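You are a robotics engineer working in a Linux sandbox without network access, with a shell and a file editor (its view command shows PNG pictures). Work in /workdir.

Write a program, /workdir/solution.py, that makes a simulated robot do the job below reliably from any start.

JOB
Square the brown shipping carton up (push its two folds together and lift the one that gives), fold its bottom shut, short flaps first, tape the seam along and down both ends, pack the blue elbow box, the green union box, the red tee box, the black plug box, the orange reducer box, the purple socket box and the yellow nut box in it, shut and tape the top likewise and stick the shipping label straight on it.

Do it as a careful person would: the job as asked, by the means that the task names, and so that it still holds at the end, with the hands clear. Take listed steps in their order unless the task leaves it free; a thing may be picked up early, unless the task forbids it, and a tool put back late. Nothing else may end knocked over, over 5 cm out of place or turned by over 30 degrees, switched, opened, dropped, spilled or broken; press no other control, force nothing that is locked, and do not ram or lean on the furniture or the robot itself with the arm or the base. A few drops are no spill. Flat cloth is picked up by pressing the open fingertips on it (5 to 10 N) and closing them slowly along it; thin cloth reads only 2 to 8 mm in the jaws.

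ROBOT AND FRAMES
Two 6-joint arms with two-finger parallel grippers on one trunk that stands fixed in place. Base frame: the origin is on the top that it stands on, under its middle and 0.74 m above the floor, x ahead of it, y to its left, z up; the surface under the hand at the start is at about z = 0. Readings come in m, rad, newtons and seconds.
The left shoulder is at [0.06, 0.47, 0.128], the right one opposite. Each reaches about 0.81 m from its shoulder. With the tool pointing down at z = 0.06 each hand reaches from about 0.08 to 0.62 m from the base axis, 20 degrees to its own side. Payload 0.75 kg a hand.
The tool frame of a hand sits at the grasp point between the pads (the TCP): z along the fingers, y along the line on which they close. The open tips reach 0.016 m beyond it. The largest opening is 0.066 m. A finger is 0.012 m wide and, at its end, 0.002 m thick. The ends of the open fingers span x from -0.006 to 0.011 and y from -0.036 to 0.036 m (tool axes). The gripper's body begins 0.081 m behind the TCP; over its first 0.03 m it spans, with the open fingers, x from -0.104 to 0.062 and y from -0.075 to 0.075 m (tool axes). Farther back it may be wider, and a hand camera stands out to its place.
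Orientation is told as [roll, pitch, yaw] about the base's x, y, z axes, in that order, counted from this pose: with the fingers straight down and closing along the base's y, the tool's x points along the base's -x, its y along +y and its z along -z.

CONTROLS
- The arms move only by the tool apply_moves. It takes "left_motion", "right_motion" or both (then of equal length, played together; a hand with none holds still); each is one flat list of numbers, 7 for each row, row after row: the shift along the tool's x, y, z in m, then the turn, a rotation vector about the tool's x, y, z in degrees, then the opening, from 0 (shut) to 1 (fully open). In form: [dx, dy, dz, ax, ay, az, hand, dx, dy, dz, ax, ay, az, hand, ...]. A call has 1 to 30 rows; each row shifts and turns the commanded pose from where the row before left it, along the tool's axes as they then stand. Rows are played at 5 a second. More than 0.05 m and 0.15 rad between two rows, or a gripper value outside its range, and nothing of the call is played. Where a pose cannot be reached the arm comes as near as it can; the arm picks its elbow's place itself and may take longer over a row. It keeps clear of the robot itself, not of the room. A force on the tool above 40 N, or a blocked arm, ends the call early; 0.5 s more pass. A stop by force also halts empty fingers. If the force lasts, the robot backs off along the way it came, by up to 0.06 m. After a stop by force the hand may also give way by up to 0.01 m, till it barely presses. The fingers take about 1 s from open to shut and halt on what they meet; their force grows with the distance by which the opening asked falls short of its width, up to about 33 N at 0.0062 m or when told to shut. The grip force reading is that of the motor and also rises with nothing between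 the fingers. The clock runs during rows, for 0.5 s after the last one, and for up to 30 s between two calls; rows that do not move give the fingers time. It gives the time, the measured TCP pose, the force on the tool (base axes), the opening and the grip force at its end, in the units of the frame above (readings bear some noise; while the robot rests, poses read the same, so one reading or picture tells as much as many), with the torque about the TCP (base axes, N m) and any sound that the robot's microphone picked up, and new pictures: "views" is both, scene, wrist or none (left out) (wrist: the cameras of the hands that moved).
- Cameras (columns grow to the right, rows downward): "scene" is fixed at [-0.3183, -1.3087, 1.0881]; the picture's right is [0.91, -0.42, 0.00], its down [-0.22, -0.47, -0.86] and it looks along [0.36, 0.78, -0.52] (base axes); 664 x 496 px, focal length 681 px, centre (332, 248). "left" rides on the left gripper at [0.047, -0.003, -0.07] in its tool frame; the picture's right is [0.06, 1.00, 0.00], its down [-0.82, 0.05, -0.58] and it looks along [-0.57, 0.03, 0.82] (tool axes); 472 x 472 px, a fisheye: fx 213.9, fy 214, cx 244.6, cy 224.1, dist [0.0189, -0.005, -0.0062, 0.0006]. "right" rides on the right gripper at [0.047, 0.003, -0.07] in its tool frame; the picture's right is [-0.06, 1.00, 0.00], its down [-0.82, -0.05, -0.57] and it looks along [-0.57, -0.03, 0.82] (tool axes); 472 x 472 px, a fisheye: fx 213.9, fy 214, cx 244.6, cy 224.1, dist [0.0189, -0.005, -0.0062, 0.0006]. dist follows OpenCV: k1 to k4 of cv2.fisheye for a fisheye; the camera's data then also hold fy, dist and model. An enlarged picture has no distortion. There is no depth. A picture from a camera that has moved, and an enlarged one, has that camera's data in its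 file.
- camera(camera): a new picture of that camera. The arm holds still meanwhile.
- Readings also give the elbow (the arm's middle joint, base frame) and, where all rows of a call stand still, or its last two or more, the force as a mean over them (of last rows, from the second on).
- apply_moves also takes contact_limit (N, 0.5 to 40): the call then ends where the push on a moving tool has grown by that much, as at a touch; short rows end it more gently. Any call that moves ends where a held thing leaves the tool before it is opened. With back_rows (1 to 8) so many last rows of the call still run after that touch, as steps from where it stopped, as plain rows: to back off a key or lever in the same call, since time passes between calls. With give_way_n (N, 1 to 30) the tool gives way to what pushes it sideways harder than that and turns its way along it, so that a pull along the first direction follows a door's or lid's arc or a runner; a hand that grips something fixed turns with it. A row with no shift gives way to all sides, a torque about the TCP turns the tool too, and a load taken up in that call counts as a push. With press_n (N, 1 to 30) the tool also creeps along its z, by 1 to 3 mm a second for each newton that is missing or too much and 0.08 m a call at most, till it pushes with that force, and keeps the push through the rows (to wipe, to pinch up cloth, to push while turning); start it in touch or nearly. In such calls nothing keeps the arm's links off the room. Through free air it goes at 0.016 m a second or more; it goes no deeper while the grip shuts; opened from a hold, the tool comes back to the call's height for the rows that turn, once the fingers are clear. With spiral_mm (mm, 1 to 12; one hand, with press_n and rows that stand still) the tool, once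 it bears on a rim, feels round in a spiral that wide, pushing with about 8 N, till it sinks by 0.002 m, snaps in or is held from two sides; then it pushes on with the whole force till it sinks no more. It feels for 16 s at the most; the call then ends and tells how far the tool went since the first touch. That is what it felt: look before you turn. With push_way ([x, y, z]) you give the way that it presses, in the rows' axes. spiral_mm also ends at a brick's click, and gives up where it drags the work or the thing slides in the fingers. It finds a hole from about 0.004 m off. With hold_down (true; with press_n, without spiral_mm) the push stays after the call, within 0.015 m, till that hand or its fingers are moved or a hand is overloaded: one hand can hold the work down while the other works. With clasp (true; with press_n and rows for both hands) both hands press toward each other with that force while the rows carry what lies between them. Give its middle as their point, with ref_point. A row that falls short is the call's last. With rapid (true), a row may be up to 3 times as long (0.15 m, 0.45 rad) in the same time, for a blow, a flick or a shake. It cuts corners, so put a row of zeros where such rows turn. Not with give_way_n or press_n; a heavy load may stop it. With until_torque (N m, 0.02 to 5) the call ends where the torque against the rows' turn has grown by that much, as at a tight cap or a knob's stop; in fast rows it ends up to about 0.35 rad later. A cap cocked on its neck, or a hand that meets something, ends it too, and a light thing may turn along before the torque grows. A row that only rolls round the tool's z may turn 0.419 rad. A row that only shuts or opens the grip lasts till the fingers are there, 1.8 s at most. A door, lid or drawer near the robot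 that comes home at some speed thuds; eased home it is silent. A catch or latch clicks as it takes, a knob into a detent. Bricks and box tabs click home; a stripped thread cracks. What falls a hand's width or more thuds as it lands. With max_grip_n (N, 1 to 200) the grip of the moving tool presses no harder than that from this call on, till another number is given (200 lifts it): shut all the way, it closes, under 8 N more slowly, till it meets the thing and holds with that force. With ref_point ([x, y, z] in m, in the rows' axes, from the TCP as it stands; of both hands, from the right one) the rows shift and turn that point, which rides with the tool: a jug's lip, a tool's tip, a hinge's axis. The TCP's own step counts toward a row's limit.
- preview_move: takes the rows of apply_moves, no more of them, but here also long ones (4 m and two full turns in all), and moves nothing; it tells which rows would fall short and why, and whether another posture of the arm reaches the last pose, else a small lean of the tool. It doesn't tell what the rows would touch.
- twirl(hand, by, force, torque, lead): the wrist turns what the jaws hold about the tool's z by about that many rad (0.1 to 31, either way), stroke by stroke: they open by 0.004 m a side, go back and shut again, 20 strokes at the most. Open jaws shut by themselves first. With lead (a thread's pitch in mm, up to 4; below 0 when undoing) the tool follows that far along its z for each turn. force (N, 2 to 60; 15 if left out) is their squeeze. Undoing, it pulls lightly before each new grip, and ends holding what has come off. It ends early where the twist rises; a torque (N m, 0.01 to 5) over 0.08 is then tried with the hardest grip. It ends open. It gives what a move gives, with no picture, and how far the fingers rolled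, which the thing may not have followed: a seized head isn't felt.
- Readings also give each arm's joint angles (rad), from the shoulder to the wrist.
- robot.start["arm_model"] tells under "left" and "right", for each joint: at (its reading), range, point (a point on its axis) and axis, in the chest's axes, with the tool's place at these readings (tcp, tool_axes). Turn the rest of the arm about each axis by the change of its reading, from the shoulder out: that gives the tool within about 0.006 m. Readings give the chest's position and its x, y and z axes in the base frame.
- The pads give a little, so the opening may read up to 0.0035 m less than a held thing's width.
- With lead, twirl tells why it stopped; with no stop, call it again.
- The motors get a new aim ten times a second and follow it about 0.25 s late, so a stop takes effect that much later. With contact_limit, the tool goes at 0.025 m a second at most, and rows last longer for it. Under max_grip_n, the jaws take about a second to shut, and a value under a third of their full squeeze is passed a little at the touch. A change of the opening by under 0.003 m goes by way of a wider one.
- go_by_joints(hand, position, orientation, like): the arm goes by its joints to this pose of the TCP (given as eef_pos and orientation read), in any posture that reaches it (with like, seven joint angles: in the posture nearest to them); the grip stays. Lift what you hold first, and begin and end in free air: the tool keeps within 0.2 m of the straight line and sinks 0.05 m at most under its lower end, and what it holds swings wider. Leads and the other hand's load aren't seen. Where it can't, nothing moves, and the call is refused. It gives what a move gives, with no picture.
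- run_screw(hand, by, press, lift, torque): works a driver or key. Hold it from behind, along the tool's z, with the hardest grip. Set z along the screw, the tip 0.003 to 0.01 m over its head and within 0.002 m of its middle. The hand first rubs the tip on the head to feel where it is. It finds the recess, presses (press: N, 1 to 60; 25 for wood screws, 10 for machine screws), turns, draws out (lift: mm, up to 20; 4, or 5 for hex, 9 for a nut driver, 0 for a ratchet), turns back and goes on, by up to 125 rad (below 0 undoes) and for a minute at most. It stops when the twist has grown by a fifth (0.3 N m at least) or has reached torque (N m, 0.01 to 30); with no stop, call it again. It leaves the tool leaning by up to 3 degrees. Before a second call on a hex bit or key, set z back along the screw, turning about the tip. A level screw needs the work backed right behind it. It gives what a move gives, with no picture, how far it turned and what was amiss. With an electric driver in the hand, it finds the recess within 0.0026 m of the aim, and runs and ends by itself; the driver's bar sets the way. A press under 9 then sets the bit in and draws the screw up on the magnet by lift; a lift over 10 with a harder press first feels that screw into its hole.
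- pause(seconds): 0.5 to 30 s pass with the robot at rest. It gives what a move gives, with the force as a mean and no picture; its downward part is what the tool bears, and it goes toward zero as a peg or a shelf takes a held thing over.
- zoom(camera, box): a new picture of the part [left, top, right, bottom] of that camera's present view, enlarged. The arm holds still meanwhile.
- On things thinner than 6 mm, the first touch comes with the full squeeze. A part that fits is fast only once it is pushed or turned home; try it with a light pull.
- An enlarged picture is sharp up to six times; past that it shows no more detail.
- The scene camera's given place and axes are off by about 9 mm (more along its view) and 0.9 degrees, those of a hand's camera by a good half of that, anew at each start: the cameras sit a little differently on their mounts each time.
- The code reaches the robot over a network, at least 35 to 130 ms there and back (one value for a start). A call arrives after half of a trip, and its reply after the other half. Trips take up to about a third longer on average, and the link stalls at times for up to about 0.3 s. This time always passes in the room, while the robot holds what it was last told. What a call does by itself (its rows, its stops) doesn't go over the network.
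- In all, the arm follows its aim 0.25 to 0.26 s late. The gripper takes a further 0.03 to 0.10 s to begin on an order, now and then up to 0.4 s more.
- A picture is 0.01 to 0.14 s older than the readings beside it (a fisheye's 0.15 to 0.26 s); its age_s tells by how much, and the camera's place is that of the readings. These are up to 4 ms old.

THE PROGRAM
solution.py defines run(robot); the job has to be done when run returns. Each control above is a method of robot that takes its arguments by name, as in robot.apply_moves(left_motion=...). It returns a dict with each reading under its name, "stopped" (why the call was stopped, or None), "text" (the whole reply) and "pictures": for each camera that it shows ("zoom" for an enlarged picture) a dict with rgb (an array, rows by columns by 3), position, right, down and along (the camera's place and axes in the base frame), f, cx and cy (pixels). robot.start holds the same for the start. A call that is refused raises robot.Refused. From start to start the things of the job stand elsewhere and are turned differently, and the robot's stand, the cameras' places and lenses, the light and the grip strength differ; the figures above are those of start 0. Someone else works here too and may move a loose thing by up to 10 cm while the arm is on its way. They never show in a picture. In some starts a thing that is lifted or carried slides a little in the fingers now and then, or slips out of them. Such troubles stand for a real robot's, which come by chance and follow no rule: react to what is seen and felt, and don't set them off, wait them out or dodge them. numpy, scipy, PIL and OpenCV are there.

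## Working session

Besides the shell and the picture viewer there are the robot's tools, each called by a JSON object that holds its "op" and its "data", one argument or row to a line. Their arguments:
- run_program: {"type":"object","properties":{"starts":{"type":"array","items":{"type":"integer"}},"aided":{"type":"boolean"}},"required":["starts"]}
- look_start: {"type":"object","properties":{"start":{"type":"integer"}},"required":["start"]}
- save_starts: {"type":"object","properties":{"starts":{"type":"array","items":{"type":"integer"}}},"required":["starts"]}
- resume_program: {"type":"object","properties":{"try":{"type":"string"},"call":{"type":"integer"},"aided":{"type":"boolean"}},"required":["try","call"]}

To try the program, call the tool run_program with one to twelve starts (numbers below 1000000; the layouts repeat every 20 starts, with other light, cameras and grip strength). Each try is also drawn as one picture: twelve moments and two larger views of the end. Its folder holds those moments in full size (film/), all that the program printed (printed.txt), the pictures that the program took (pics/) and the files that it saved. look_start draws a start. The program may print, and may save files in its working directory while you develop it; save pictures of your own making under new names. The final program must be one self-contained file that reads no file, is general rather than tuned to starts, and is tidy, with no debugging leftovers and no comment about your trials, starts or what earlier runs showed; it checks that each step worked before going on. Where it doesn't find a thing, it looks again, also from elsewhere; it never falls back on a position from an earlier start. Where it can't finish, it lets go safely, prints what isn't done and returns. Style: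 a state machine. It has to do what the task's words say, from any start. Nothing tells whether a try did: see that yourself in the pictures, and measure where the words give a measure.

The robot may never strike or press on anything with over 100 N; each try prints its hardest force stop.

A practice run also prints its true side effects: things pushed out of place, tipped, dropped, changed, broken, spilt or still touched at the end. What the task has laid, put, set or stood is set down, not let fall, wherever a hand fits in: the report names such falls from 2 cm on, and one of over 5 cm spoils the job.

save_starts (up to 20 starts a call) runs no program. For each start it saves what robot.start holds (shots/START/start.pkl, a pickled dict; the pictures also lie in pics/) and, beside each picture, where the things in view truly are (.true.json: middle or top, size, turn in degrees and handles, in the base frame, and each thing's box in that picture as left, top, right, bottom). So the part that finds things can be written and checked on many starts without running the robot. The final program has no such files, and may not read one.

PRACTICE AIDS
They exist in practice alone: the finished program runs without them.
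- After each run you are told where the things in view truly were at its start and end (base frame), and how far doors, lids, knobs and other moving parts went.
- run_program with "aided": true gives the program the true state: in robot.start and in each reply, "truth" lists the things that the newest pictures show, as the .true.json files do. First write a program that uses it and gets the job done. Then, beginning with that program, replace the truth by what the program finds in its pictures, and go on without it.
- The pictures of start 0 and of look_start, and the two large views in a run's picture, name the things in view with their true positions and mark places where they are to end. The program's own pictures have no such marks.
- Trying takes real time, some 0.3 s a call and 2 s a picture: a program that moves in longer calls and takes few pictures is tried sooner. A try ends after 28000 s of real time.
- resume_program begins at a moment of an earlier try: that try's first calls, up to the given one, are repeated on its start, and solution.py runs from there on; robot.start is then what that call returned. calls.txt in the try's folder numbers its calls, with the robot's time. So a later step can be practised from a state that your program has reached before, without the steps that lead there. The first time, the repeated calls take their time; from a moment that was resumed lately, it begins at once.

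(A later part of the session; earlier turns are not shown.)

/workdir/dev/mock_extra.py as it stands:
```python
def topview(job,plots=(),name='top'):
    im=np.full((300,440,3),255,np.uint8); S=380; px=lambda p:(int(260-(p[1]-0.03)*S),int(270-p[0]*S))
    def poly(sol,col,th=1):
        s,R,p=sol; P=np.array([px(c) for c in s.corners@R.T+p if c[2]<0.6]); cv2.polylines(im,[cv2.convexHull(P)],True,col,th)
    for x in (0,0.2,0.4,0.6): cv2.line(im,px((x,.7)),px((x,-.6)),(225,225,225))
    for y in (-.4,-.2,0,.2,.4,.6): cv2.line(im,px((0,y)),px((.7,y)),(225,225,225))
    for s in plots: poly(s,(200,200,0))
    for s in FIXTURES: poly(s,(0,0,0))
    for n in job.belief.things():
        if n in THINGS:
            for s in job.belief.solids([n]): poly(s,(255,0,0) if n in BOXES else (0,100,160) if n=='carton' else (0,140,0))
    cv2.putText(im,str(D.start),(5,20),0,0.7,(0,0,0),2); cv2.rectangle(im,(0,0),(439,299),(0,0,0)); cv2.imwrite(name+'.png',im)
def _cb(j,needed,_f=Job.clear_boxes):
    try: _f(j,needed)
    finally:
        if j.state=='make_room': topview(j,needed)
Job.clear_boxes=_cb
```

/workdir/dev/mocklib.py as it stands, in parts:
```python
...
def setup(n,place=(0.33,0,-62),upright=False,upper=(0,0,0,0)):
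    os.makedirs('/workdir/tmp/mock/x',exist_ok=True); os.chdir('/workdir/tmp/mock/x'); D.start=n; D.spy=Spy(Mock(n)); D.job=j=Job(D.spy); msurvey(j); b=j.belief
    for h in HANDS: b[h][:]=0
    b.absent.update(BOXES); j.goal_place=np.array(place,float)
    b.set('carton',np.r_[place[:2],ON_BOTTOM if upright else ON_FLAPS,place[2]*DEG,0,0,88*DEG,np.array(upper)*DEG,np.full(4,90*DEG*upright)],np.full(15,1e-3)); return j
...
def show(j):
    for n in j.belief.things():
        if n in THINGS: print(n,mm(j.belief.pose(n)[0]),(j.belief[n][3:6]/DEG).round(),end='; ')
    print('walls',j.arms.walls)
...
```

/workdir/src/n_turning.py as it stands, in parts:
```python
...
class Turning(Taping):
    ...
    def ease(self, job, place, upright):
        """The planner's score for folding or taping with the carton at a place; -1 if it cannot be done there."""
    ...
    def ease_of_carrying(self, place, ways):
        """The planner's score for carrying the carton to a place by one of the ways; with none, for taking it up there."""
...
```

```bash
cd /workdir; cat src/b_arm.py src/p_label.py src/y_job.py
```

```text
# ---------------------------------------------------------------- arm model

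ELBOW_AT = np.array([0.0596, 0.0, 0.3])
UPPER_ARM, FOREARM, HAND_LENGTH = norm(ELBOW_AT), 0.3, 0.1997
ELBOW_BEND = np.arctan2(ELBOW_AT[0], ELBOW_AT[2])
JOINT_AXES = (2, 1, 1, 2, 1, 2)
JOINT_LOW = np.array([-3.054, -1.815, 0.035, -3.054, -1.832, -3.054])
JOINT_HIGH = np.array([3.054, 1.2217, 3.106, 3.054, 2.199, 3.054])
SHOULDER = {h: np.array([0.06, 0.47 * SIDE[h], 0.128]) for h in HANDS}
FINGERS_DOWN = np.diag([-1.0, 1.0, -1.0])
HALF_ROLL = np.diag([-1.0, -1.0, 1.0])
TIP = 0.016
FULL_OPENING = 0.066


def links(hand, q):
    """Elbow, wrist, TCP and the frame after each joint, for one posture or an array of them."""
    q = np.asarray(q, float)
    frames = [turn(2, q[..., 0])]
    for j in range(1, 6):
        frames.append(frames[-1] @ turn(JOINT_AXES[j], q[..., j]))
    elbow = SHOULDER[hand] + frames[1] @ ELBOW_AT
    wrist = elbow + FOREARM * frames[2][..., 2]
    return elbow, wrist, wrist + HAND_LENGTH * frames[5][..., 2], frames


def forward(hand, q):
    _, _, tcp, frames = links(hand, q)
    return tcp, frames[5]


def postures(hand, p, R):
    """The two postures (wrist bent either way) that give a TCP pose; none if out of reach."""
    w = p - HAND_LENGTH * R[:, 2] - SHOULDER[hand]
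    out, dist = np.hypot(w[0], w[1]), norm(w)
    if not 0.08 < dist < UPPER_ARM + FOREARM:
        return []
    bend = np.arccos((dist ** 2 - UPPER_ARM ** 2 - FOREARM ** 2) / (2 * UPPER_ARM * FOREARM))
    swing = np.arctan2(w[1], w[0])
    lift = (np.arctan2(out, w[2]) - ELBOW_BEND
            - np.arctan2(FOREARM * np.sin(bend), UPPER_ARM + FOREARM * np.cos(bend)))
    arm = [swing, lift, bend + ELBOW_BEND]
    M = (turn(2, swing) @ turn(1, lift + arm[2])).T @ R
    a, b, c = np.arctan2(M[1, 2], M[0, 2]), np.arccos(min(1, max(-1, M[2, 2]))), np.arctan2(M[2, 1], -M[2, 0])
    return [np.array(arm + [a, b, c]), np.array(arm + [wrap(a + np.pi), -b, wrap(c + np.pi)])]


def inverse(hand, p, R, near):
    return min(postures(hand, p, R), key=lambda q: np.abs(q - near).sum(), default=None)


def joint_margin(q):
    return np.minimum(q - JOINT_LOW, JOINT_HIGH - q).min(axis=-1)


def gravity_torques(hand, q, load=0.0):
    elbow, wrist, tcp, frames = links(hand, q)
    R, shoulder = frames[5], SHOULDER[hand]
    masses = [(0.8, (shoulder + elbow) / 2, 1), (0.7, (elbow + wrist) / 2, 2),
              (0.9, wrist + R @ [-0.01, 0, 0.08], 5), (load, tcp + R @ [0.07, 0, -0.03], 5)]
    torques = np.zeros(6)
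    for j, pivot in enumerate((shoulder, shoulder, elbow, wrist, wrist, wrist)):
        moment = sum(mass * (centre - pivot) for mass, centre, last in masses if last >= j)
        axis = frames[j][:, JOINT_AXES[j]]
        torques[j] = 9.81 * (moment[0] * axis[1] - moment[1] * axis[0])
    return torques


def joint_lag(torques, way):
    """How far the joints come to rest from their aim, by load and last direction of travel."""
    t = torques
    rising = np.array([-4, -4.3 + t[1], -6.5 + 0.83 * t[2], -5, -5.5 + 6 * t[4], -4.5])
    falling = np.array([4, 11.1 + 4.7 * t[1], 1.2 + 3.8 * t[2], 5, 5.8 + 6 * t[4], 4.2])
    return (rising * (1 + way) + falling * (1 - way)) / 2000


FINGER_BALLS = np.array([[0.004, 0.002, 0.010, 0.006], [0.004, 0.007, -0.008, 0.011],
                         [0.004, 0.015, -0.032, 0.018], [0.004, 0.021, -0.06, 0.023]])
BODY_BALLS = np.array([[0, 0.055, -0.1, 0.021], [0, -0.055, -0.1, 0.021], [0, 0.02, -0.104, 0.025],
                       [0, -0.02, -0.104, 0.025], [0.044, 0, -0.088, 0.019], [-0.045, 0, -0.11, 0.027],
                       [-0.079, 0, -0.108, 0.026], [0, 0, -0.148, 0.037]])
UPPER_BALLS, ARM_BALLS, FINGERS, LOAD = 3, 10, slice(10, 18), slice(26, None)


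def arm_balls(hand, q, opening, carried=()):
    """Balls (x, y, z, radius) that cover an arm, its hand and what it holds, for an array of postures."""
    elbow, wrist, tcp, frames = links(hand, np.atleast_2d(q))
    own = np.vstack([FINGER_BALLS, FINGER_BALLS * [1, -1, 1, 1], BODY_BALLS, *carried])
    apart = np.outer(np.r_[[0.5] * 4, [-0.5] * 4, np.zeros(len(own) - 8)], Y)
    local = own[:, :3] + np.reshape(opening, (-1, 1, 1)) * apart
    centres = [SHOULDER[hand] + t * frames[1][..., 2] for t in (0.09, 0.16, 0.23)]
    centres += [elbow + frames[1] @ [-0.04, side, 0] for side in (-0.022, 0.022)]
    centres += [elbow + t * (wrist - elbow) for t in np.linspace(0.12, 1, 5)]
    centres = np.concatenate([np.stack(centres, axis=1), tcp[:, None] + local @ frames[5].transpose(0, 2, 1)], axis=1)
    radii = np.r_[0.03, 0.028, 0.028, 0.04, 0.04, 0.04, 0.033, 0.033, 0.036, 0.04, own[:, 3]]
    return np.concatenate([centres, np.broadcast_to(radii[:, None], centres.shape[:2] + (1,))], axis=2)


def ball_gaps(a, b):
    """Least gap between two sets of balls, per posture."""
    gaps = np.linalg.norm(a[:, :, None, :3] - b[:, None, :, :3], axis=3) - a[:, :, None, 3] - b[:, None, :, 3]
    return gaps.min(axis=(1, 2))


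def read_pose(reply, hand):
    roll, pitch, yaw = reply[hand + "_orientation"]
    R = turn(2, yaw) @ turn(1, pitch) @ turn(0, roll) @ FINGERS_DOWN
    return np.array(reply[hand + "_eef_pos"], float), R


def read_joints(reply, hand):
    q = np.array(reply[hand + "_joint angles"], float)[[0, 1, 3, 4, 5, 6]]
    if hand == "left":
        q[[0, 3, 5]] *= -1
    return q


# ---------------------------------------------------------------- the label

BITE, LABEL_ASIDE, DROOP = 0.016, 0.028, np.array([10, 5, 4]) * DEG


class Labelling(Packing):
    def label_grip(self, hand, flip, slant, pitch):
        """Pinch the end of the label that stands out from the feeder, and peel it upward."""
        p, R = self.belief.pose("feeder")
        edge = p + R @ (LABEL_ON_FEEDER - LABEL_LENGTH / 2 * Y)
        tool_R = rolled(frame(heading(azimuth_of(R[:, 1]) + slant, pitch), Z), flip)

        def at(inward, up, opening):
            return tip_pose(edge + (BITE + inward) * R[:, 1] + up * Z, tool_R, opening)

        return {"hover": [at(-0.05, 0.06, 0.033)], "in": [at(-0.035, 0, 0.033), at(0, 0, 0.033)],
                "peel": [at(x, z, 0.0) for x, z in ((-0.005, 0.015), (-0.02, 0.03), (-0.04, 0.05), (-0.04, 0.09), (0, 0.15))]}

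    def label_on_feeder(self, views):
        p, R = self.belief.pose("feeder")
        points = p + (LABEL_ON_FEEDER + rim(0.066, 0.1, 0, 6)) @ R.T
        return max(likeness(view.sample(view.pixels(points)[None]), "paper").mean() for view in views) > 0.6

    def pick_label(self):
        arms, belief = self.arms, self.belief
        self.inspect("feeder", ["right"])
        variants = [(abs(slant) / 150 + abs(pitch - 25) / 60, flip, slant, pitch)
                    for flip in (0, 1) for slant in (0, -15, 15, -28, 28, -40) for pitch in (25, 33, 42)]
        script = self.prepare("feeder", self.label_grip, {"right": variants})
        script.run("in", step=0.012, slack=0.008)
        arms.grip(right=0.0)
        (p, R), pads = belief.pose("feeder"), belief.tool("right")[1][:, 1]
        pinched = frame(pads * np.sign(pads[2]), R[:, 1])
        end = p + R @ (LABEL_ON_FEEDER + (BITE - LABEL_LENGTH / 2) * Y) - BITE * pinched[:, 1]
        belief.set("label", np.r_[as_state(end, pinched), DROOP], np.r_[np.zeros(6), np.full(3, 5 * DEG)])
        arms.hold("label", "right", IN_PADS)
        belief["label"][1] = 0
        script.run("peel", step=0.008)
        if self.label_on_feeder([self.eyes.look("right")]):
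            belief.let_go("label", np.zeros(6))
            belief.absent.add("label")
            raise Trouble("the label stayed on the feeder")
        belief.set("bare feeder", belief["feeder"].copy(), JUST_FOUND)
        belief.absent.add("feeder")

    def sticking(self, hand, side, flip=0, azimuth=0):
        """The right hand lays the label's free end down first; the left one presses it on while the right one lets go."""
        site, w = self.site("left"), side * LABEL_ASIDE
        if hand == "left":
            def press(s, z):
                return tip_pose(site.top(s, w, z), site.axes(azimuth, 60, 180 * flip), 0.02)

            return {"hover": [press(-0.085, 0.11)], "lay": [], "far": [press(-0.04, 0.025), press(-0.04, -0.006)],
                    "middle": [press(-0.04, 0.02), press(-0.005, 0.02), press(-0.005, -0.008)], "open": [], "draw": [],
                    "leave": [press(-0.005, 0.03), press(-0.06, 0.1)]}
        R = site.R @ turn(2, 90 * DEG) @ turn(0, -25 * DEG)

        def at(s, z, opening=0.0):
            return self.holding("label", site.top(s, w, z) - BITE * R[:, 1], R, opening)

        return {"hover": [at(0.03, 0.11)], "lay": [at(0.022, 0.07), at(0.036, 0.045), at(0.045, 0.02), at(0.047, 0.009)],
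                "open": [at(0.047, 0.013, 0.016)] * 3,
                "draw": [at(0.07, 0.013, 0.016), at(0.1, 0.013, 0.016), at(0.14, 0.07, 0.016)]}

    def stick_label(self):
        belief = self.belief
        variants = self.easiest(self.sticking, [
            {"right": [(0.1 * (side < 0), side)],
             "left": [(abs(azimuth + 20) / 80, side, flip, azimuth) for flip in (0, 1) for azimuth in (-20, -5, -35)]}
            for side in (1, -1)], touch=["carton"])
        script = self.prepare("carton", self.sticking, variants)
        if "label" in self.eyes.unsure:
            raise Slipped("label")
        script.run("lay", "far", "middle", step=0.01)
        site = self.site("left")
        belief.let_go("label", np.zeros(6))
        end = site.top(0.047 + BITE, script.variants["right"][0] * LABEL_ASIDE, 0.0005)
        belief.set("label", np.r_[as_state(end, site.R @ turn(2, 90 * DEG)), np.zeros(3)], np.r_[JUST_FOUND, np.zeros(3)])
        script.run("open", "draw", step=0.008)
        script.run("leave", step=0.016)

    def smoothing(self, hand, flip, azimuth, pitch):
        """The open fingertips press each strip of the label down on both sides, from the end that is stuck on."""
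        site = self.site(hand)
        R, height = site.axes(azimuth, pitch, 180 * flip), site.top(0, 0)[2]
        spots = self.belief.parts("label")[1][::-1] * FLAT + height * Z
        return {"hover": [tip_pose(spots[0] + 0.08 * Z, R, 0.046)],
                "press": [tip_pose(spot + z * Z, R, 0.046) for spot in spots for z in (0.016, -0.007, 0.016)],
                "leave": [tip_pose(spots[-1] + 0.07 * Z, R, 0.046)]}

    def smooth_label(self):
        variants = [(abs(azimuth) / 60 + abs(pitch - 68) / 60, flip, azimuth, pitch)
                    for flip in (0, 1) for azimuth in (0, -15, 15) for pitch in (55, 68, 80)]
        script = self.prepare("carton", self.smoothing, {"left": variants}, touch=["carton", "label"])
        script.run("press", step=0.012)
        script.run("leave", step=0.02)

    def label_faults(self):
        """By how many degrees the label lies askew, and how far its highest corner stands off the carton."""
        self.belief.loosen("label", np.r_[0.002, 0.002, 0.002, np.full(6, 3 * DEG)])
        self.inspect("label")
        corners = np.vstack([p + solid.corners @ R.T for solid, R, p in self.belief.solids(["label"])])
        askew = wrap(self.belief["label"][3] - self.belief["carton"][3], np.pi / 2) / DEG
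        return abs(askew), corners[:, 2].max() - self.site("left").top(0, 0)[2]

# ---------------------------------------------------------------- the job

class Job(Labelling):
    """A state machine: each state does one step, checks it, and names the next state."""

    TRIES = 5
    ROUNDS = collections.defaultdict(lambda: 8, fold=16, recover=60)

    def __init__(self, robot):
        super().__init__(robot)
        self.state = self.resumed = "survey"
        self.failures, self.rounds = collections.Counter(), collections.Counter()
        self.side, self.taped, self.dropped = "bottom", set(), set()
        self.packed, self.goal_place = self.eyes.stowed, WORK_PLACE
        self.gun_home = self.gun_left_at = None
        self.cramped = False
        self.open_steps = ["square the carton", "fold the bottom", "tape the bottom", "pack the boxes",
                           "fold the top", "tape the top", "stick the label on straight and flat"]

    def tick_off(self, step):
        if step in self.open_steps:
            self.open_steps.remove(step)

    def do_survey(self):
        self.survey()
        return "make_room"

    def do_make_room(self):
        self.choose_place(("fold", "tape"), False)
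        self.make_room()
        return "square"

    def do_square(self):
        if self.belief["carton"][SKEW] < SQUARE_ENOUGH * DEG:
            self.square()
        return "stand_up"

    def do_stand_up(self):
        if abs(self.belief["carton"][4]) > 10 * DEG:
            self.stand_up()
        self.tick_off("square the carton")
        return "fold"

    def do_fold(self):
        if self.folded():
            self.tick_off(f"fold the {self.side}")
            self.suit_carton_to("tape")
            return "take_gun"
        self.suit_carton_to("fold", "tape")
        self.fold_next()
        return "fold"

    def do_take_gun(self):
        self.pick_gun()
        return "return_gun" if self.side in self.taped else "tape"

    def do_tape(self):
        if "gun" not in self.belief.holder:
            return "take_gun"
        self.tape()
        self.taped.add(self.side)
        return "return_gun"

    def do_return_gun(self):
        if "gun" not in self.belief.holder:
            return "take_gun"
        self.put_gun_back()
        return "check_tape" if self.side in self.taped else "fold"

    def do_check_tape(self):
        if self.tape_holds():
            self.tick_off(f"tape the {self.side}")
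        elif self.failures[self.task()] < 2:
            self.taped.discard(self.side)
            self.eyes.sealed = False
            raise Trouble("the tape has gaps", then="fold")
        return "turn_over" if self.side == "bottom" else "take_label"

    def do_turn_over(self):
        if not self.upright():
            self.choose_place(("fold", "tape"), True, (1, -1))
            self.carry_carton((1, -1))
            return "turn_over"
        self.side, self.eyes.sealed = "top", False
        self.eyes.floors = (0, CARTON_FLOOR, CARTON_FLOOR + BOX_SIZE[2])
        return "splay"

    def do_splay(self):
        self.suit_carton_to("fold", "tape")
        self.bend_long(-85, SPLAYED, hold=10)
        if self.folds()[0].max() > -30:
            raise Trouble("the long flaps do not stay open")
        self.rest("right")
        return "pack"

    def do_pack(self):
        name = next((name for name in BOXES if name not in self.packed), None)
        if name is None:
            self.tick_off("pack the boxes")
            self.belief.absent.update(BOXES)
            return "fold"
        if not self.in_carton(name):
            self.pack_box(name)
        if self.in_carton(name):
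            self.packed.append(name)
        return "pack"

    def do_take_label(self):
        self.pick_label()
        return "stick_label"

    def do_stick_label(self):
        if "label" in self.belief.holder:
            self.stick_label()
        return "smooth_label"

    def do_smooth_label(self):
        if "label" in self.eyes.unsure:
            self.inspect("label")
        self.smooth_label()
        askew, lifted = self.label_faults()
        if lifted > 0.005 and self.rounds[self.task()] < 3:
            return "smooth_label"
        if askew < 8 and lifted < 0.008:
            self.tick_off("stick the label on straight and flat")
        return "finish"

    def do_finish(self):
        self.rest(*HANDS)
        return "done"

    def do_recover(self):
        """Get the hands clear after trouble, and doubt what they may have pushed."""
        if "carton" in self.belief:
            self.belief.loosen("carton", carton_noise(0.005, 3))
            self.eyes.unsure.add("carton")
        for h in HANDS:
            if not self.belief.held_by(h) and self.arms.width(h) > self.arms.opening[h] + 0.0015:
                self.arms.grip(**{h: min(FULL_OPENING, self.arms.width(h) + 0.015)})
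        for h in HANDS:
            if Room(self.arms, h).gaps(self.arms.posture(h))[0] < 0.02:
                self.withdraw(h)
        return self.resumed

    def do_give_up(self):
        """Lay down what the hands hold, and take them away."""
        for hand in HANDS:
            with contextlib.suppress(Trouble, self.robot.Refused):
                if self.belief.held_by(hand) == "gun":
                    self.put_gun_back()
                elif self.belief.held_by(hand) in BOXES:
                    self.park_box(self.belief.held_by(hand), self.carton_plots())
            with contextlib.suppress(Trouble, self.robot.Refused):
                if self.belief.held_by(hand):
                    self.lay_down(self.belief.held_by(hand), hand)
        for hand in HANDS:
            with contextlib.suppress(Trouble, self.robot.Refused):
                self.rest(hand)
        return "done"

    def task(self):
        return self.state, self.side, len(self.packed)

    def lose(self, name):
        """A thing has fallen; it may lie anywhere, any way up."""
        self.belief.let_go(name, JUST_FOUND)
        self.belief[name][2] = min(self.belief[name][2], 0.03)
        self.dropped.add(name)
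        self.eyes.unsure.add(name)
        self.eyes.tumbled.add(name)

    def after(self, trouble):
        """The state that follows trouble."""
        print(f"{self.state}: {trouble}")
        if isinstance(trouble, Slipped):
            self.lose(trouble.name)
        if self.state == "recover":
            return self.resumed
        self.cramped = isinstance(trouble, NoWay) and self.state in ("fold", "splay", "tape")
        self.failures[self.task()] += 1
        if self.failures[self.task()] >= self.TRIES:
            self.resumed = "give_up"
        elif self.state == "tape" and "gun" in self.belief.holder:
            self.resumed = "return_gun"
        else:
            self.resumed = getattr(trouble, "then", None) or self.state
        return "recover"

    def step(self):
        self.rounds[self.task()] += 1
        if self.rounds[self.task()] > self.ROUNDS[self.state]:
            self.state = "give_up"
        try:
            if "carton" in self.eyes.unsure and self.state not in ("survey", "recover", "return_gun", "give_up"):
                self.inspect("carton", [h for h in HANDS if not self.belief.held_by(h)], self.eyes.doubts)
            self.state = getattr(self, "do_" + self.state)()
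        except (Trouble, self.robot.Refused) as trouble:
            self.state = self.after(trouble)

    def run(self):
        while self.state != "done":
            self.step()
        print("Not done: " + ", ".join(self.open_steps) if self.open_steps else "The carton is packed, sealed and labelled.")


def run(robot):
    Job(robot).run()
```

```bash
cd /workdir; cat src/a_geometry.py; cat dev/mock2.py | head -150; tail -20 tmp/mock/start17/log.txt
```

```text
"""Set up, tape, pack, close and label a shipping carton with two arms.

The job is a state machine (class Job). It rests on three layers:
  Belief and Eyes  keep one Gaussian estimate of the things, the cameras' mounts and the
                   arms' reading errors, and refine it by fitting model edges to pictures;
  Arms             moves the true fingertips, and plans joint paths round all that is known;
  the skills       each do one piece of handwork and are checked by looking afterwards.
Lengths are in metres; angles in the skills are in degrees, elsewhere in radians.
"""
import collections
import contextlib
import itertools

import cv2
import numpy as np

cv2.setNumThreads(1)

DEG = np.pi / 180
X, Y, Z = np.eye(3)
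FLAT = np.array([1.0, 1.0, 0.0])
HANDS = ("left", "right")
SIDE = {"left": 1, "right": -1}
OTHER = {"left": "right", "right": "left"}


class Trouble(Exception):
    """A step could not be done as planned; then names the state to go on from, if it is another one."""

    def __init__(self, text, then=None):
        super().__init__(text)
        self.then = then


class Slipped(Trouble):
    """A thing has left the fingers."""

    def __init__(self, name):
        super().__init__(f"the {name} slipped out of the fingers")
        self.name = name


class NoWay(Trouble):
    """The arms cannot take the poses that a piece of work needs."""


class NoPath(Trouble):
    """The planner found no way between two postures."""


# ---------------------------------------------------------------- geometry

def norm(v):
    return float(np.linalg.norm(v))


def unit(v):
    v = np.asarray(v, float)
    return v / (np.linalg.norm(v, axis=-1, keepdims=True) + 1e-12)


def wrap(angle, period=2 * np.pi):
    return (angle + period / 2) % period - period / 2


def rot(vector):
    return cv2.Rodrigues(np.asarray(vector, float))[0]


def rotvec(R):
    return cv2.Rodrigues(np.ascontiguousarray(R))[0].ravel()


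def turn(axis, angle):
    """Rotation about base axis 0, 1 or 2; an array of angles gives an array of matrices."""
    c, s = np.cos(angle), np.sin(angle)
    i, j = (axis + 1) % 3, (axis + 2) % 3
    R = np.zeros(np.shape(angle) + (3, 3))
    R[..., axis, axis] = 1
    R[..., i, i] = R[..., j, j] = c
    R[..., j, i], R[..., i, j] = s, -s
    return R


def cross(a, b):
    return np.array([a[1] * b[2] - a[2] * b[1], a[2] * b[0] - a[0] * b[2], a[0] * b[1] - a[1] * b[0]])


def frame(z, y):
    """Tool axes with the fingers along z, closing as nearly as possible along y."""
    z = unit(z)
    y = unit(y - z * (y @ z))
    return np.column_stack([cross(y, z), y, z])


def heading(azimuth, pitch=0.0):
    """Unit vector of an azimuth and a downward pitch, both in degrees."""
    a, p = azimuth * DEG, pitch * DEG
    return np.array([np.cos(a) * np.cos(p), np.sin(a) * np.cos(p), -np.sin(p)])


def azimuth_of(v):
    return np.arctan2(v[1], v[0]) / DEG


def distance_outside(excess):
    """Signed distance from a box, given by how much a point exceeds its extent along each axis."""
    return np.linalg.norm(np.maximum(excess, 0), axis=-1) + np.minimum(excess.max(axis=-1), 0)


def ramp(value, zero, one):
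    return np.clip((value - zero) / (one - zero), 0, 1)


exec(open("/workdir/dev/mocklib.py").read())
for n in map(int,sys.argv[1:]):
    os.makedirs(f'/workdir/tmp/mock/start{n}',exist_ok=True); os.chdir(f'/workdir/tmp/mock/start{n}'); t=time.process_time()
    r=Mock(n); print('--',n,end=' '); run(r); print('t%.0f cpu%.0f pics%d calls%d'%(r.t,time.process_time()-t,D.spy.pics,D.spy.n),dict(D.job.failures),flush=True)
#114 t312    tilt  r[0 0 0] w22 TRUE None yawNone tiltNone aNone 
#115 t315     apply_moves   heard: rip snap
#115 t315    meet  r[0 0 0] w22 TRUE None yawNone tiltNone aNone 
#116 t317     apply_moves   heard: rip snap
#116 t317    down  r[0 0 0] w22 TRUE None yawNone tiltNone aNone 
#117 t318     apply_moves   heard: rip snap
#117 t318    off  r[0 0 0] w22 TRUE None yawNone tiltNone aNone 
#118 t322     apply_moves   heard: rip snap
#118 t322    tear  r[0 0 0] w22 TRUE None yawNone tiltNone aNone 
#119 t324     apply_moves   heard: rip snap
#119 t324    leave  l[0 0 0] w0 r[0 0 0] w22 TRUE None yawNone tiltNone aNone 
#119 t324 ===== return_gun cpu 551 pics 54 real 16
#119 t324   go r 0.10 [18, 0, -90] q[-0.3  0.5  1.7  0.5  2.   2.2]
#123 t345    down  r[0 0 0] w22 TRUE None yawNone tiltNone aNone 
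#124 t346    open  r[0 0 0] w46 TRUE None yawNone tiltNone aNone 
#125 t348    leave  r[0 0 0] w46 TRUE None yawNone tiltNone aNone 
#125 t348 ===== check_tape cpu 551 pics 58 real 17
#125 t348   go l 0.95  q[-1.4 -0.3  1.8  0.3  1.3 -0.6] r 0.77  q[ 0.5  0.4  0.9  0.5  1.8 -1.3]
#128 t358    cover [1 1 1]
#128 t358 ===== turn_over cpu 551 pics 61 real 17
```

```bash
cd /workdir; cat dev/mocklib.py; cat src/z_dev.py; cat dev/ed.py; cat mk.sh build.sh
```

```text
"""kinematic mock: python3 dev/mock2.py start..."""
import sys,os,glob,json,pickle
os.environ['OPENBLAS_NUM_THREADS']='1'
for _f in sorted(glob.glob('/workdir/src/[a-z]_*.py')): exec(compile(open(_f).read(),_f,'exec'))
class Refused(Exception): pass
class Mock:
    mock=1; Refused=Refused
    def __init__(s,n):
        s.number=n; s.start=pickle.load(open(f'/workdir/shots/{n}/start.pkl','rb')); s.q={h:read_joints(s.start,h) for h in HANDS}; s.cmd={h:read_pose(s.start,h) for h in HANDS}; s.o={h:0.066 for h in HANDS}; s.t=0
    def reply(s):
        r={'stopped':None,'text':'heard: rip snap' if D.job.state=='tape' else '','time_s':s.t}
        for h in HANDS:
            q=D.job.arms.aim[h]; p,R=forward(h,q); st=as_state(p,R@FINGERS_DOWN); w=s.o[h]; fn=[f.name for f in traceback.extract_stack()]
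            if w<0.001:
                held=D.job.belief.held_by(h)
                w=0.04 if held in BOXES or 'pick_box' in fn and h=='left' else 0 if held=='label' else 0.022 if held=='gun' or 'pick_gun' in fn and h=='right' else 0.003 if 'stand_up' in fn else 0
            r.update({h+'_eef_pos':p,h+'_orientation':st[[4,5,3]],h+'_width':w,h+'_contact_force':[0,-25,0],h+'_joint angles':np.insert(q*([-1,1,1,-1,1,-1] if h=='left' else 1),2,0)})
        return r
    def apply_moves(s,**k):
        for h in HANDS:
            if h+'_motion' in k:
                m=np.reshape(k[h+'_motion'],(-1,7)); assert len(m)<=30 and np.linalg.norm(m[:,:3],axis=1).max()<=0.05 and np.linalg.norm(m[:,3:6],axis=1).max()*DEG<=0.15; s.o[h]=m[-1,6]*0.066; n=len(m)
        s.t+=n*0.2+0.6; return s.reply()
    def pause(s,seconds): s.t+=seconds; return s.reply()
    def go_by_joints(s,**k): return s.reply()
class Yes(Match):
    def confirms(s,*a,**k): return True
    def tally(s,*a,**k): return 100,100
def mstudy(s,views,**k): D.spy.pics+=len(views); s.unsure.clear(); return Yes()
def msurvey(j):
    n=D.start; T={}; rng=np.random.default_rng(n+D.cfg.get('seed',0)); b=j.belief
    for f in glob.glob(f'/workdir/shots/{n}/pics/*.true.json'): T.update({t['name']:t for t in json.load(open(f))['things']})
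    for h in HANDS: b[h][:]=rng.normal(size=30)*ARM_SPREAD*0.8
    L=T['shipping label']; y=L['yaw']; b.set('feeder',[*(np.array(L['centre'])+0.026*heading(y+90))[:2],0.0365,y*DEG,0,0],JUST_FOUND)
    g=T.get('red tape gun',dict(centre=[0.4,-0.45,0.029],yaw=rng.uniform(-13,22))); b.set('gun',[*g['centre'],g['yaw']*DEG,0,0],JUST_FOUND)
    c=T[PRE]; m=np.array(c['centre'])+0.075*heading(c['yaw']); b.set('carton',lying_carton(m,c['yaw']*DEG,2*DEG),np.full(15,0.001))
    far=placed(rim(0.37,0.254,0),place_of(b['carton']))[:,0].max(); b.set('leaflet',[max(0.47,far+0.015,*[t['centre'][0]+0.05 for n_,t in T.items() if n_.endswith('box') and t['centre'][1]<0.25]),0.03,0,0,0,30*DEG],JUST_FOUND)
    for k,name in enumerate(BOXES):
        t=next((t for n_,t in T.items() if n_.startswith(name) and n_.endswith('box')),None)
        if t: b.set(name,[*t['centre'],t['yaw']*DEG,0,0],JUST_FOUND)
    for name in BOXES:
        if name not in b:
            b.set(name,[0.1,0.25,0.018,1,0,0],JUST_FOUND); b[name][[0,1,3]]=j.free_spots(name,[plot(BENCH_MIDDLE,0,0.1,0.1)])[0]*[1,1,DEG]
    j.arms.walls[1]=[.63,.585,.635,.585,.585,.635,.635,.635,.605,.635,.635,.585,.635,.635,.635,.585,.685,.628,.635,.585][n]-0.002
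    j.rest(*HANDS)
snap=lambda *a,**k:None
Eyes.look=Eyes.close_up=lambda s,*a,**k:None; Eyes.study=mstudy; Job.survey=msurvey; Job.label_on_feeder=lambda *a:False; Handwork.bear_down=lambda *a,**k:None
exec(open('/workdir/dev/mock_extra.py').read())

def setup(n,place=(0.33,0,-62),upright=False,upper=(0,0,0,0)):
    os.makedirs('/workdir/tmp/mock/x',exist_ok=True); os.chdir('/workdir/tmp/mock/x'); D.start=n; D.spy=Spy(Mock(n)); D.job=j=Job(D.spy); msurvey(j); b=j.belief
    for h in HANDS: b[h][:]=0
    b.absent.update(BOXES); j.goal_place=np.array(place,float)
    b.set('carton',np.r_[place[:2],ON_BOTTOM if upright else ON_FLAPS,place[2]*DEG,0,0,88*DEG,np.array(upper)*DEG,np.full(4,90*DEG*upright)],np.full(15,1e-3)); return j
def why(j,h,stages,ignore=(),touch=('carton',)):
    a=j.arms; names=[(n,k) for n,ps in stages.items() for k in range(len(ps))]; poses=[p for ps in stages.values() for p in ps]; room=Room(a,h,ignore,touch,other=False); out=[]
    for q in a.postures_for(h,poses[0]):
        path=[q]
        for p in poses[1:]:
            path.append(a.solve(h,p,path[-1]))
            if path[-1] is None: break
        if path[-1] is None: out.append('lost@%s%d'%names[len(path)-1]); continue
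        P=np.array(path); m=np.minimum(P-JOINT_LOW,JOINT_HIGH-P); m[:,2]=np.minimum(m[:,2],P[:,2]-0.3); m=np.column_stack([m,np.abs(P[:,4])-0.06]); i,k=np.unravel_index(m.argmin(),m.shape)
        g=room.gaps(P,np.array([p.opening or 0 for p in poses]),True); out.append('m%.2f j%d@%s%d g%d@%s%d'%(m.min(),k,*names[i],g.min()*1000,*names[g.argmin()]))
    return ' | '.join(out) or 'out of reach'
def loadck(run,name):
    n=int(run.split('start')[1]); f=sorted(glob.glob(f'/workdir/runs/{run}/ck_*{name}*.pkl'))[0]
    os.makedirs('/workdir/tmp/mock/x',exist_ok=True); os.chdir('/workdir/tmp/mock/x'); D.start=n; D.spy=Spy(Mock(n%20)); D.job=job=Job(D.spy)
    _,_,j,a,e,b,whole=pickle.load(open(f,'rb')); job.__dict__.update(j); job.arms.__dict__.update(a); job.eyes.__dict__.update(e); job.belief.__dict__.update(b); job.eyes.stowed=job.packed
    return job
def show(j):
    for n in j.belief.things():
        if n in THINGS: print(n,mm(j.belief.pose(n)[0]),(j.belief[n][3:6]/DEG).round(),end='; ')
    print('walls',j.arms.walls)
Taping.tape_cover=lambda s,v:[1,1,1]


# ================================================================ development hooks (not in the final program)
import json, os, pickle, re, time, traceback, copyreg
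from scipy.optimize import least_squares
np.set_printoptions(precision=3, suppress=True, linewidth=250)
PRE = 'brown shipping carton'


class Spy:
    def __init__(s, robot):
        s.r = robot; s.start = robot.start; s.Refused = robot.Refused; s.truth = {}; s.base = 0; s.t = robot.start.get('time_s', 0); s.n = 0; s.note(robot.start); s.pics = 0
    def note(s, r):
        for t in r.get('truth') or []: s.truth[t['name']] = dict(t, n=s.n)
        s.t = r.get('time_s', s.t)
    def __getattr__(s, k):
        f = getattr(s.r, k)
        def g(**a):
            s.n += 1
            try: r = f(**a)
            except s.Refused as e: say('REFUSED', k, str(e)[:200]); raise
            if k == 'apply_moves' and D.job and not getattr(s.r, 'mock', 0):
                with open('ft.txt', 'a') as ft:
                    for h in HANDS:
                        if h + '_motion' in a: print(s.n, int(h == 'right'), D.job.belief.load[h], *read_joints(r, h), *D.job.arms.way[h].round(2), *r[h + '_contact_force'], *r[h + '_ft_torque'], file=ft)
            s.note(r); s.pics += k in ('camera', 'zoom')
            extra = [l for l in (r.get('text') or '').split('\n') if l and not l.startswith(('left', 'right', 'chest', 'time', 'stops so far', 'hardest press'))] if k not in ('camera', 'zoom') else []
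            if r.get('stopped') or extra: say('   ', k, 'STOP' if r.get('stopped') else '', r.get('stopped') or '', ' / '.join(extra)[:260])
            return r
        return g


class D:
    spy = job = log = None; cfg = {}; looks = 0; start = 0


def say(*a):
    if D.log is None: return
    print('#%d t%.0f' % (D.spy.n, D.spy.t), *a, file=D.log, flush=True)


def mm(v): return (np.asarray(v) * 1000).round().astype(int)


def true_name(n):
    if n in BOXES: return next((k for k in D.spy.truth if k.startswith(n) and k.endswith('box')), None)
    return {'gun': 'red tape gun', 'feeder': 'label feeder', 'label': 'shipping label'}.get(n)


def carton_truth(since):
    T = {n: t for n, t in D.spy.truth.items() if n.startswith(PRE) and t['n'] >= since}; a = None; fl = []
    for n, t in sorted(T.items()):
        if n.endswith('wall'): a = 180 - t['now'] if 'back' in n else t['now']
        if n.endswith('flap') and abs(t['now']) > 1.5: fl.append('%s%s%d' % (n[22], n.split()[4][0].upper(), round(t['now'])))
    c = T.get(PRE); w = {n.split()[3]: np.array(t['centre']) for n, t in T.items() if n.endswith('wall')}
    if c: w['front'] = np.array(c['centre'])
    mid = (w['front'] + w['back']) / 2 if 'front' in w and 'back' in w else (w['left'] + w['right']) / 2 if 'left' in w and 'right' in w else None
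    return 'TRUE %s yaw%s tilt%s a%s %s' % (None if mid is None else mm(mid), c and c['yaw'], c and c['tilt'], a and round(a), ' '.join(fl))


def carton_text(b):
    c = b['carton']; return 'carton %s %s sk%.0f up%s' % (mm(c[:3]), (c[3:6] / DEG).round().astype(int), c[6] / DEG, (c[7:11] / DEG).round().astype(int))


def draw(view, match, path):
    im = np.clip(view.rgb * 205, 0, 255).astype('u1'); k = 0
    for o in getattr(match, 'outlines', []):
        n = len(o.point)
        if o.view is view:
            for u, a, c in zip(view.pixels(o.point), match.matched[k:k + n], match.counted[k:k + n]):
                cv2.circle(im, tuple((u * 16).astype(int)), 17, (0, 255, 0) if a else (255, 0, 0) if c else (255, 0, 255), -1, cv2.LINE_AA, 4)
        k += n
    cv2.putText(im, os.path.basename(path)[:-4], (4, 16), 0, 0.55, (255, 255, 0), 2)
    cv2.imwrite(path, im[..., ::-1], [cv2.IMWRITE_JPEG_QUALITY, 88])


def wrap_method(cls, name, after=None, before=None):
    f = getattr(cls, name)
    def g(self, *a, **k):
        ctx = before(self, *a, **k) if before else None
        r = f(self, *a, **k)
        if after: after(self, r, ctx, *a, **k)
        return r
    setattr(cls, name, g)


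def before_study(e, views, *a, **k):
    D.looks += 1
    if D.cfg.get('save', 1):
        os.makedirs('looks', exist_ok=True)
        pickle.dump((e.belief.__dict__, [(v.camera, v.packed, v.balls, v.white) for v in views], a, k, (e.tumbled, e.unsure, e.doubts, e.stowed, e.floors), D.spy.truth), open('looks/%03d.pkl' % D.spy.n, 'wb'))
    return time.process_time()


def after_study(e, m, t0, views, *a, **k):
    b = e.belief; since = D.spy.n - len(views) + 1; out = []
    for n in b.things():
        s, g = m.tally(n)
        if s >= 8 or g >= 8:
            t = D.spy.truth.get(true_name(n)); err = ''
            if t and t['n'] >= since and n != 'feeder':
                d = b.pose(n)[0] - t['centre']
                if norm(d) > 0.012 or n in b.holder: err = str(mm(d)).replace(' ', ',').replace(',,', ',').replace(',,', ',')
            if err or g < 0.7 * s or n == 'carton': out.append('%s %d/%d%s' % (n[:3] if n in THINGS else n[0] + 'f', g, s, err))
    say('look', ''.join(v.camera[0] for v in views), '%.1fs' % (time.process_time() - t0), ' '.join(out), 'UNSURE %s' % sorted(e.unsure) if e.unsure else '')
    if m.tally('carton')[0] > 40 and D.job.state not in ('survey', 'pack') and len(views) > 1: say('     ', carton_text(b), '|', carton_truth(since))
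    if D.cfg.get('save', 1):
        for v in views: draw(v, m, 'looks/%03d_%s.jpg' % (D.spy.n, v.camera[0]))


def after_view(e, v, ctx, camera, picture):
    v.packed = dict(picture, rgb=cv2.imencode('.png', picture['rgb'], [cv2.IMWRITE_PNG_COMPRESSION, 1])[1])


def roller_text():
    t = D.spy.truth.get('red tape gun'); b = D.job.belief
    if D.job.state != 'tape' or not t or t['n'] < D.spy.n or 'gun' not in b.holder: return ''
    Gexp = b.pose('gun')[1]; h = np.array(t['handles'][0]) - t['centre']
    def res(w):
        G = rot(w) @ Gexp
        return [*((G @ [-0.093, -0.017, 0] - h) / 0.0005), (np.degrees(np.arccos(G[2, 2])) - t['tilt']) / 0.3, (np.abs(G[2]) @ t['size'] - (t['foot_top_z'][1] - t['foot_top_z'][0])) / 0.0005, *(w / 0.3), w @ Gexp[:, 0] / 0.02]
    G = rot(least_squares(res, np.zeros(3)).x) @ Gexp; P = t['centre'] + G @ ROLLER
    w = {n.split()[3]: np.array(x['centre']) for n, x in D.spy.truth.items() if n.endswith('wall') and x['n'] >= D.spy.n}; c = D.spy.truth.get(PRE)
    if c and c['n'] >= D.spy.n: w['front'] = np.array(c['centre'])
    mid = (w['front'] + w['back']) / 2 if 'front' in w and 'back' in w else (w['left'] + w['right']) / 2 if 'left' in w and 'right' in w else b['carton'][:3]
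    R = turn(2, b['carton'][3]); return 'roller%s rot%s' % (mm((P - mid) @ R - 0.0527 * Z), (rotvec(R.T @ G @ GUN_UPRIGHT.T) / DEG).round().astype(int))


def after_follow(a, r, ctx, *args, **k):
    hs = [h for h in HANDS if h in k]
    say('  ', getattr(D, 'stage', ''), roller_text(), ' '.join('%s%s w%.0f' % (h[0], mm(a.held_back(h)), a.width(h) * 1000) for h in hs), carton_truth(D.spy.n) if D.cfg.get('truth') else '')


def script_run(self, *names, _run=Script.run, **k):
    for n in names:
        D.stage = n; _run(self, n, **k); D.stage = ''
        if n in D.cfg.get('snap', ()): snap(n)


def snap(tag, camera='scene', at=None, radius=0.22):
    e = D.job.eyes; v = e.close_up(D.job.belief.pose('carton')[0] + 0.03 * Z if at is None else at, radius, camera); os.makedirs('looks', exist_ok=True)
    draw(v, None, 'looks/%03d_%s.jpg' % (D.spy.n, tag.replace(' ', '_'))); say('      snap', tag, carton_truth(D.spy.n))


def job_step(self, _step=Job.step):
    say('=====', self.state, 'cpu %.0f pics %d real %.0f' % (time.process_time(), D.spy.pics, time.time() - D.t0))
    if self.state in D.cfg.get('stop', ()): self.state = 'done'; return
    _step(self)
    checkpoint(self)


def checkpoint(job):
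    own = lambda o: {k: v for k, v in o.__dict__.items() if k not in ('robot', 'belief', 'arms', 'eyes', 'whole', 'keep_out')}
    whole = {c: (v.packed, v.white) for c, v in job.eyes.whole.items()}
    pickle.dump((D.spy.n, D.spy.t, own(job), own(job.arms), own(job.eyes), job.belief.__dict__, whole), open('ck_%03d_%s.pkl' % (D.spy.n, job.state), 'wb'))


def migrate(job):
    b = job.belief
    if len(b['label']) == 6: del b.slot['label']; b.set('label', np.zeros(9), np.zeros(9)); b.absent.add('label')
    job.open_steps = [s + ' straight and flat' * (s == 'stick the label on') for s in job.open_steps]
    if job.eyes.sealed: b['carton'][7:11] = 89.5 * DEG; job.eyes.doubts = []


def unpack(p): return dict(p, rgb=cv2.imdecode(p['rgb'], 1))


def run(robot):
    m = re.search(r'start(\d+)', os.getcwd()); D.start = int(m.group(1)) if m else getattr(robot, 'number', 0); D.t0 = time.time()
    D.cfg = json.load(open('/workdir/tmp/cfg.json')); D.log = open('log.txt', 'w'); D.spy = spy = Spy(robot)
    if not hasattr(D, 'wrapped'):
        D.wrapped = 1
        if type(robot).__name__ != 'Mock': wrap_method(Eyes, 'study', after_study, before_study); wrap_method(Eyes, 'view', after_view)
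        wrap_method(Eyes, 'seek', lambda e, r, c, n, v: r and say('   found', n, mm(e.belief[n][:3]), (e.belief[n][3:6] / DEG).round()))
        wrap_method(Arms, 'follow', after_follow)
        wrap_method(Labelling, 'label_faults', lambda j, r, *a: say('   label', np.round(r, 4), j.belief['label'], D.spy.truth.get('shipping label')))
        wrap_method(Taping, 'tape_cover', lambda j, r, *a: say('   cover', np.round(r, 2)))
        wrap_method(Handwork, 'go', before=lambda j, ch: say('  go', ' '.join('%s %.2f %s q%s' % (h[0], c.score, str([np.round(x, 2).tolist() if isinstance(x, (float, np.ndarray)) else x for x in c.option[2]]) if len(c.option) > 2 else '', c.start.round(1)) for h, c in ch.items())))
        wrap_method(Job, 'after', before=lambda j, t: say('TROUBLE', ' < '.join('%s:%d' % (f.name, f.lineno) for f in traceback.extract_tb(__import__('sys').exc_info()[2])[::-1] if f.name not in ('g', 'step')), '::', __import__('sys').exc_info()[1]))
        wrap_method(Surveying, 'find_side_wall', lambda j, *a: say('   wall', j.arms.walls))
        wrap_method(Turning, 'choose_place', lambda j, r, c, jobs, up, *a: say('   place', jobs, j.goal_place, [float(round(j.ease(x, j.goal_place, up), 2)) for x in jobs], '%.1fs' % (time.process_time() - c)), lambda *a: time.process_time())
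        Script.run = script_run; Job.step = job_step
        exec(open('/workdir/dev/extra.py').read(), globals())
    resumed = robot.start.get('time_s', 1) > 0
    if resumed:
        spy.n, spy.t, j, a, e, b, whole = pickle.load(open('/workdir/tmp/resume_%d.pkl' % D.start, 'rb')); spy.start = a['reply']
    D.job = job = Job(spy)
    if resumed:
        job.__dict__.update(j); job.arms.__dict__.update(a); job.eyes.__dict__.update(e); job.belief.__dict__.update(b); migrate(job); job.failures.clear(); job.rounds = collections.Counter(); job.eyes.__dict__.setdefault('sealed', False); job.eyes.stowed = job.packed
        for c, (p, w) in whole.items():
            v = job.eyes.whole[c] = View(unpack(p), c, job.belief, np.zeros((0, 4)), w); v.packed = p
            if c != 'scene': v.in_tool = CAMERA_AXES[c]
        job.state = D.cfg.get('state', job.state)
    try: job.run()
    except Exception as x: say('CRASH', repr(x)[:200], ' < '.join('%s:%s:%d' % (os.path.basename(f.filename)[:3], f.name, f.lineno) for f in traceback.extract_tb(x.__traceback__)[::-1])); print('CRASH', repr(x)[:200])
    say('END cpu %.0f pics %d real %.0f' % (time.process_time(), spy.pics, time.time() - D.t0), dict(job.failures))
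def sub(f,a,b,n=1):
    f='/workdir/'+(f if '/' in f else 'src/'+f+'.py'); s=open(f).read(); assert a in s,(f,a[:60]); open(f,'w').write(s.replace(a,b,n))
#!/bin/bash
# mk.sh tries : dev build with fewer tries
cd /workdir; ./build.sh dev >/dev/null; sed -i "s/TRIES = [0-9]*/TRIES = ${1:-2}/" solution.py; date
#!/bin/bash
# build.sh [dev]
cd /workdir
if [ "$1" = dev ]; then (echo "import os; os.environ['OPENBLAS_NUM_THREADS']='1'"; cat src/[a-z]_*.py) > solution.py; else cat src/[a-y]_*.py > solution.py; fi
python3 -m py_compile solution.py && wc -l solution.py
```

```bash
cd /workdir; grep -n "\.rate(\|postures(\|postures_for\|\.solve(\|limit_margin" src/*.py; grep -n "class Site" -A42 src/*.py | cut -d- -f3- | head -70; cat > tmp/t17.py <<'E'
exec(open("/workdir/dev/mocklib.py").read())
import cProfile,pstats
j=setup(17); show(j); print()
pr=cProfile.Profile(); pr.enable()
t=time.process_time()
for pl in [(0.33,0,-54),(0.31,0.02,-58),(0.35,0.04,-50),(0.33,-0.02,-62)]:
    pl=np.array(pl,float)
    print(pl,[round(j.ease(x,pl,False),2) for x in ('fold','tape')],round(j.ease_of_carrying(pl,()),2),round(j.ease_of_carrying(pl,(1,-1)),2),time.process_time()-t)
pr.disable(); pstats.Stats(pr).sort_stats('cumtime').print_stats(22)
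E
python3 tmp/t17.py | cut -c1-170
```

```text
src/b_arm.py:32:def postures(hand, p, R):
src/b_arm.py:49:    return min(postures(hand, p, R), key=lambda q: np.abs(q - near).sum(), default=None)
src/e_view.py:301:            pull = np.linalg.solve(spread, J.T @ (weight * (target + so_far)))
src/e_view.py:304:    cov = belief.cov - belief.cov[:, used] @ np.linalg.solve(spread, information) @ belief.cov[used]
src/f_arms.py:191:    def postures_for(self, hand, pose):
src/f_arms.py:193:        return postures(hand, (pose.p - base_p) @ base_R, base_R.T @ pose.R)
src/f_arms.py:196:        q = min(self.postures_for(hand, pose), key=lambda q: np.abs(q - near).sum(), default=None)
src/f_arms.py:214:    def limit_margin(self, hand, q):
src/f_arms.py:228:            for start in self.postures_for(hand, poses[0]):
src/f_arms.py:231:                    path.append(self.solve(hand, pose, path[-1]))
src/f_arms.py:236:                    margin = min(self.limit_margin(hand, path), np.abs(path[:, 4]).min() - 0.06)
src/f_arms.py:248:            choices[h] = self.rate(h, options[h], rooms[h])[:10]
src/f_arms.py:321:                    near[h] = self.solve(h, pose, near[h])
src/i_survey.py:35:    def varied_postures(self, hand, target, count):
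src/i_survey.py:40:        usable = [c.start for c in self.arms.rate(hand, options, Room(self.arms, hand)) if c.score > 0.85]
src/i_survey.py:65:            for q in self.varied_postures(hand, belief["carton"][:3] * FLAT, 5):
src/j_boxes.py:58:        return bool(self.arms.rate("left", options["left"], Room(self.arms, "left", touch=[name], other=False), least))
src/m_tape.py:42:            choices = arms.rate("right", options, Room(arms, "right", other=False), least=0.006)
src/l_flaps.py:21:class Site:
    """A hand's frame at the standing carton: s runs along the seam, w across it, z up from the carton's middle.

    The right hand's frame is turned half round, so each hand has its own short flap at -s and its own long one at +w.
    """

    def __init__(self, state, hand):
        self.middle, self.R = state[:3].copy(), turn(2, state[3] + (hand == "right") * np.pi)

    def point(self, s, w, z):
        return self.middle + self.R @ [s, w, z]

    def top(self, s, w, height=0.0):
        """A point over the shut flaps."""
        return self.point(s, w, LONG_HINGE + CARD / 2 + height)

    def axes(self, azimuth, pitch, roll=0.0):
        return self.R @ turn(2, azimuth * DEG) @ turn(1, pitch * DEG) @ turn(0, roll * DEG) @ frame(X, Y)

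    def by_short(self, inward, up, w):
        return self.point(inward - END, w, SHORT_HINGE + 0.001 + up)

    def by_long(self, inward, up, s):
        return self.point(s, HALF - inward, LONG_HINGE + up)


class Folding(Squaring):
    def site(self, hand):
        return Site(self.belief["carton"], hand)

    def folds(self):
        """The folds of the upper long and short flaps, in degrees."""
        upper = self.belief["carton"][UPPER:LOWER] / DEG
        return upper[[FRONT, BACK]], upper[[RIGHT, LEFT]]

    def expect_flaps(self, front=None, back=None, short=None, doubt=6, shift=0.005):
        """The flaps are about to be worked on and should end at these folds."""
        self.eyes.doubts = [self.belief["carton"].copy()]
        self.belief.loosen("carton", carton_noise(shift, 500 * shift, 400 * shift))
        for flap, fold in enumerate((front, short, back, short)):
            if fold is not None:
                self.belief.set("carton", [fold * DEG], [doubt * DEG], first=UPPER + flap)

carton [330   0 126] [-62.   0.   0.]; gun [ 400 -450   29] [-3.  0.  0.]; feeder [ 376 -241   36] [-89.   0.   0.]; leaflet [481  30   0] [ 0.  0. 30.]; walls [0.665 0.6

[  0.33   0.   -54.  ] [np.float64(0.96), np.float64(0.41)] 0.86 0.53 2.791802112
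[  0.31   0.02 -58.  ] [np.float64(0.96), -1] 0.79 0.7 5.3007821999999996
[  0.35   0.04 -50.  ] [np.float64(0.46), -1] 0.86 0.58 7.499103664000001
[  0.33  -0.02 -62.  ] [np.float64(0.96), -1] 0.87 0.32 9.793956063000001
         3898919 function calls (3880055 primitive calls) in 9.794 seconds

   Ordered by: cumulative time
   List reduced from 237 to 22 due to restriction <22>

   ncalls  tottime  percall  cumtime  percall filename:lineno(function)
       24    0.009    0.000    9.788    0.408 /workdir/src/h_handwork.py:135(score)
       24    0.029    0.001    7.202    0.300 /workdir/src/f_arms.py:243(choose)
31220/12368    0.017    0.000    6.127    0.000 {built-in method builtins.max}
        8    0.000    0.000    6.122    0.765 /workdir/src/n_turning.py:79(ease_of_carrying)
       20    0.000    0.000    6.120    0.306 /workdir/src/n_turning.py:86(<genexpr>)
       45    0.088    0.002    5.176    0.115 /workdir/src/f_arms.py:220(rate)
        8    0.000    0.000    3.671    0.459 /workdir/src/n_turning.py:64(ease)
    28099    0.096    0.000    2.971    0.000 /workdir/src/f_arms.py:195(solve)
    29183    0.189    0.000    2.603    0.000 /workdir/src/f_arms.py:191(postures_for)
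       24    0.007    0.000    2.577    0.107 /workdir/src/h_handwork.py:120(options)
      672    0.040    0.000    2.267    0.003 /workdir/src/n_turning.py:9(clasping)
    13664    0.153    0.000    2.194    0.000 /workdir/src/n_turning.py:15(at)
     1193    0.258    0.000    1.884    0.002 /workdir/src/f_arms.py:64(gaps)
    29183    0.906    0.000    1.721    0.000 /workdir/src/b_arm.py:32(postures)
     4673    0.086    0.000    1.663    0.000 /workdir/src/f_arms.py:52(balls)
     4673    0.421    0.000    1.577    0.000 /workdir/src/b_arm.py:85(arm_balls)
   145874    1.394    0.000    1.394    0.000 {method 'reduce' of 'numpy.ufunc' objects}
    16352    0.162    0.000    1.326    0.000 /workdir/src/l_flaps.py:37(axes)
     5220    0.008    0.000    1.178    0.000 /workdir/src/f_arms.py:255(<genexpr>)
   150638    0.861    0.000    1.120    0.000 /workdir/src/a_geometry.py:74(turn)
     2933    0.389    0.000    0.908    0.000 /workdir/src/b_arm.py:99(ball_gaps)
```

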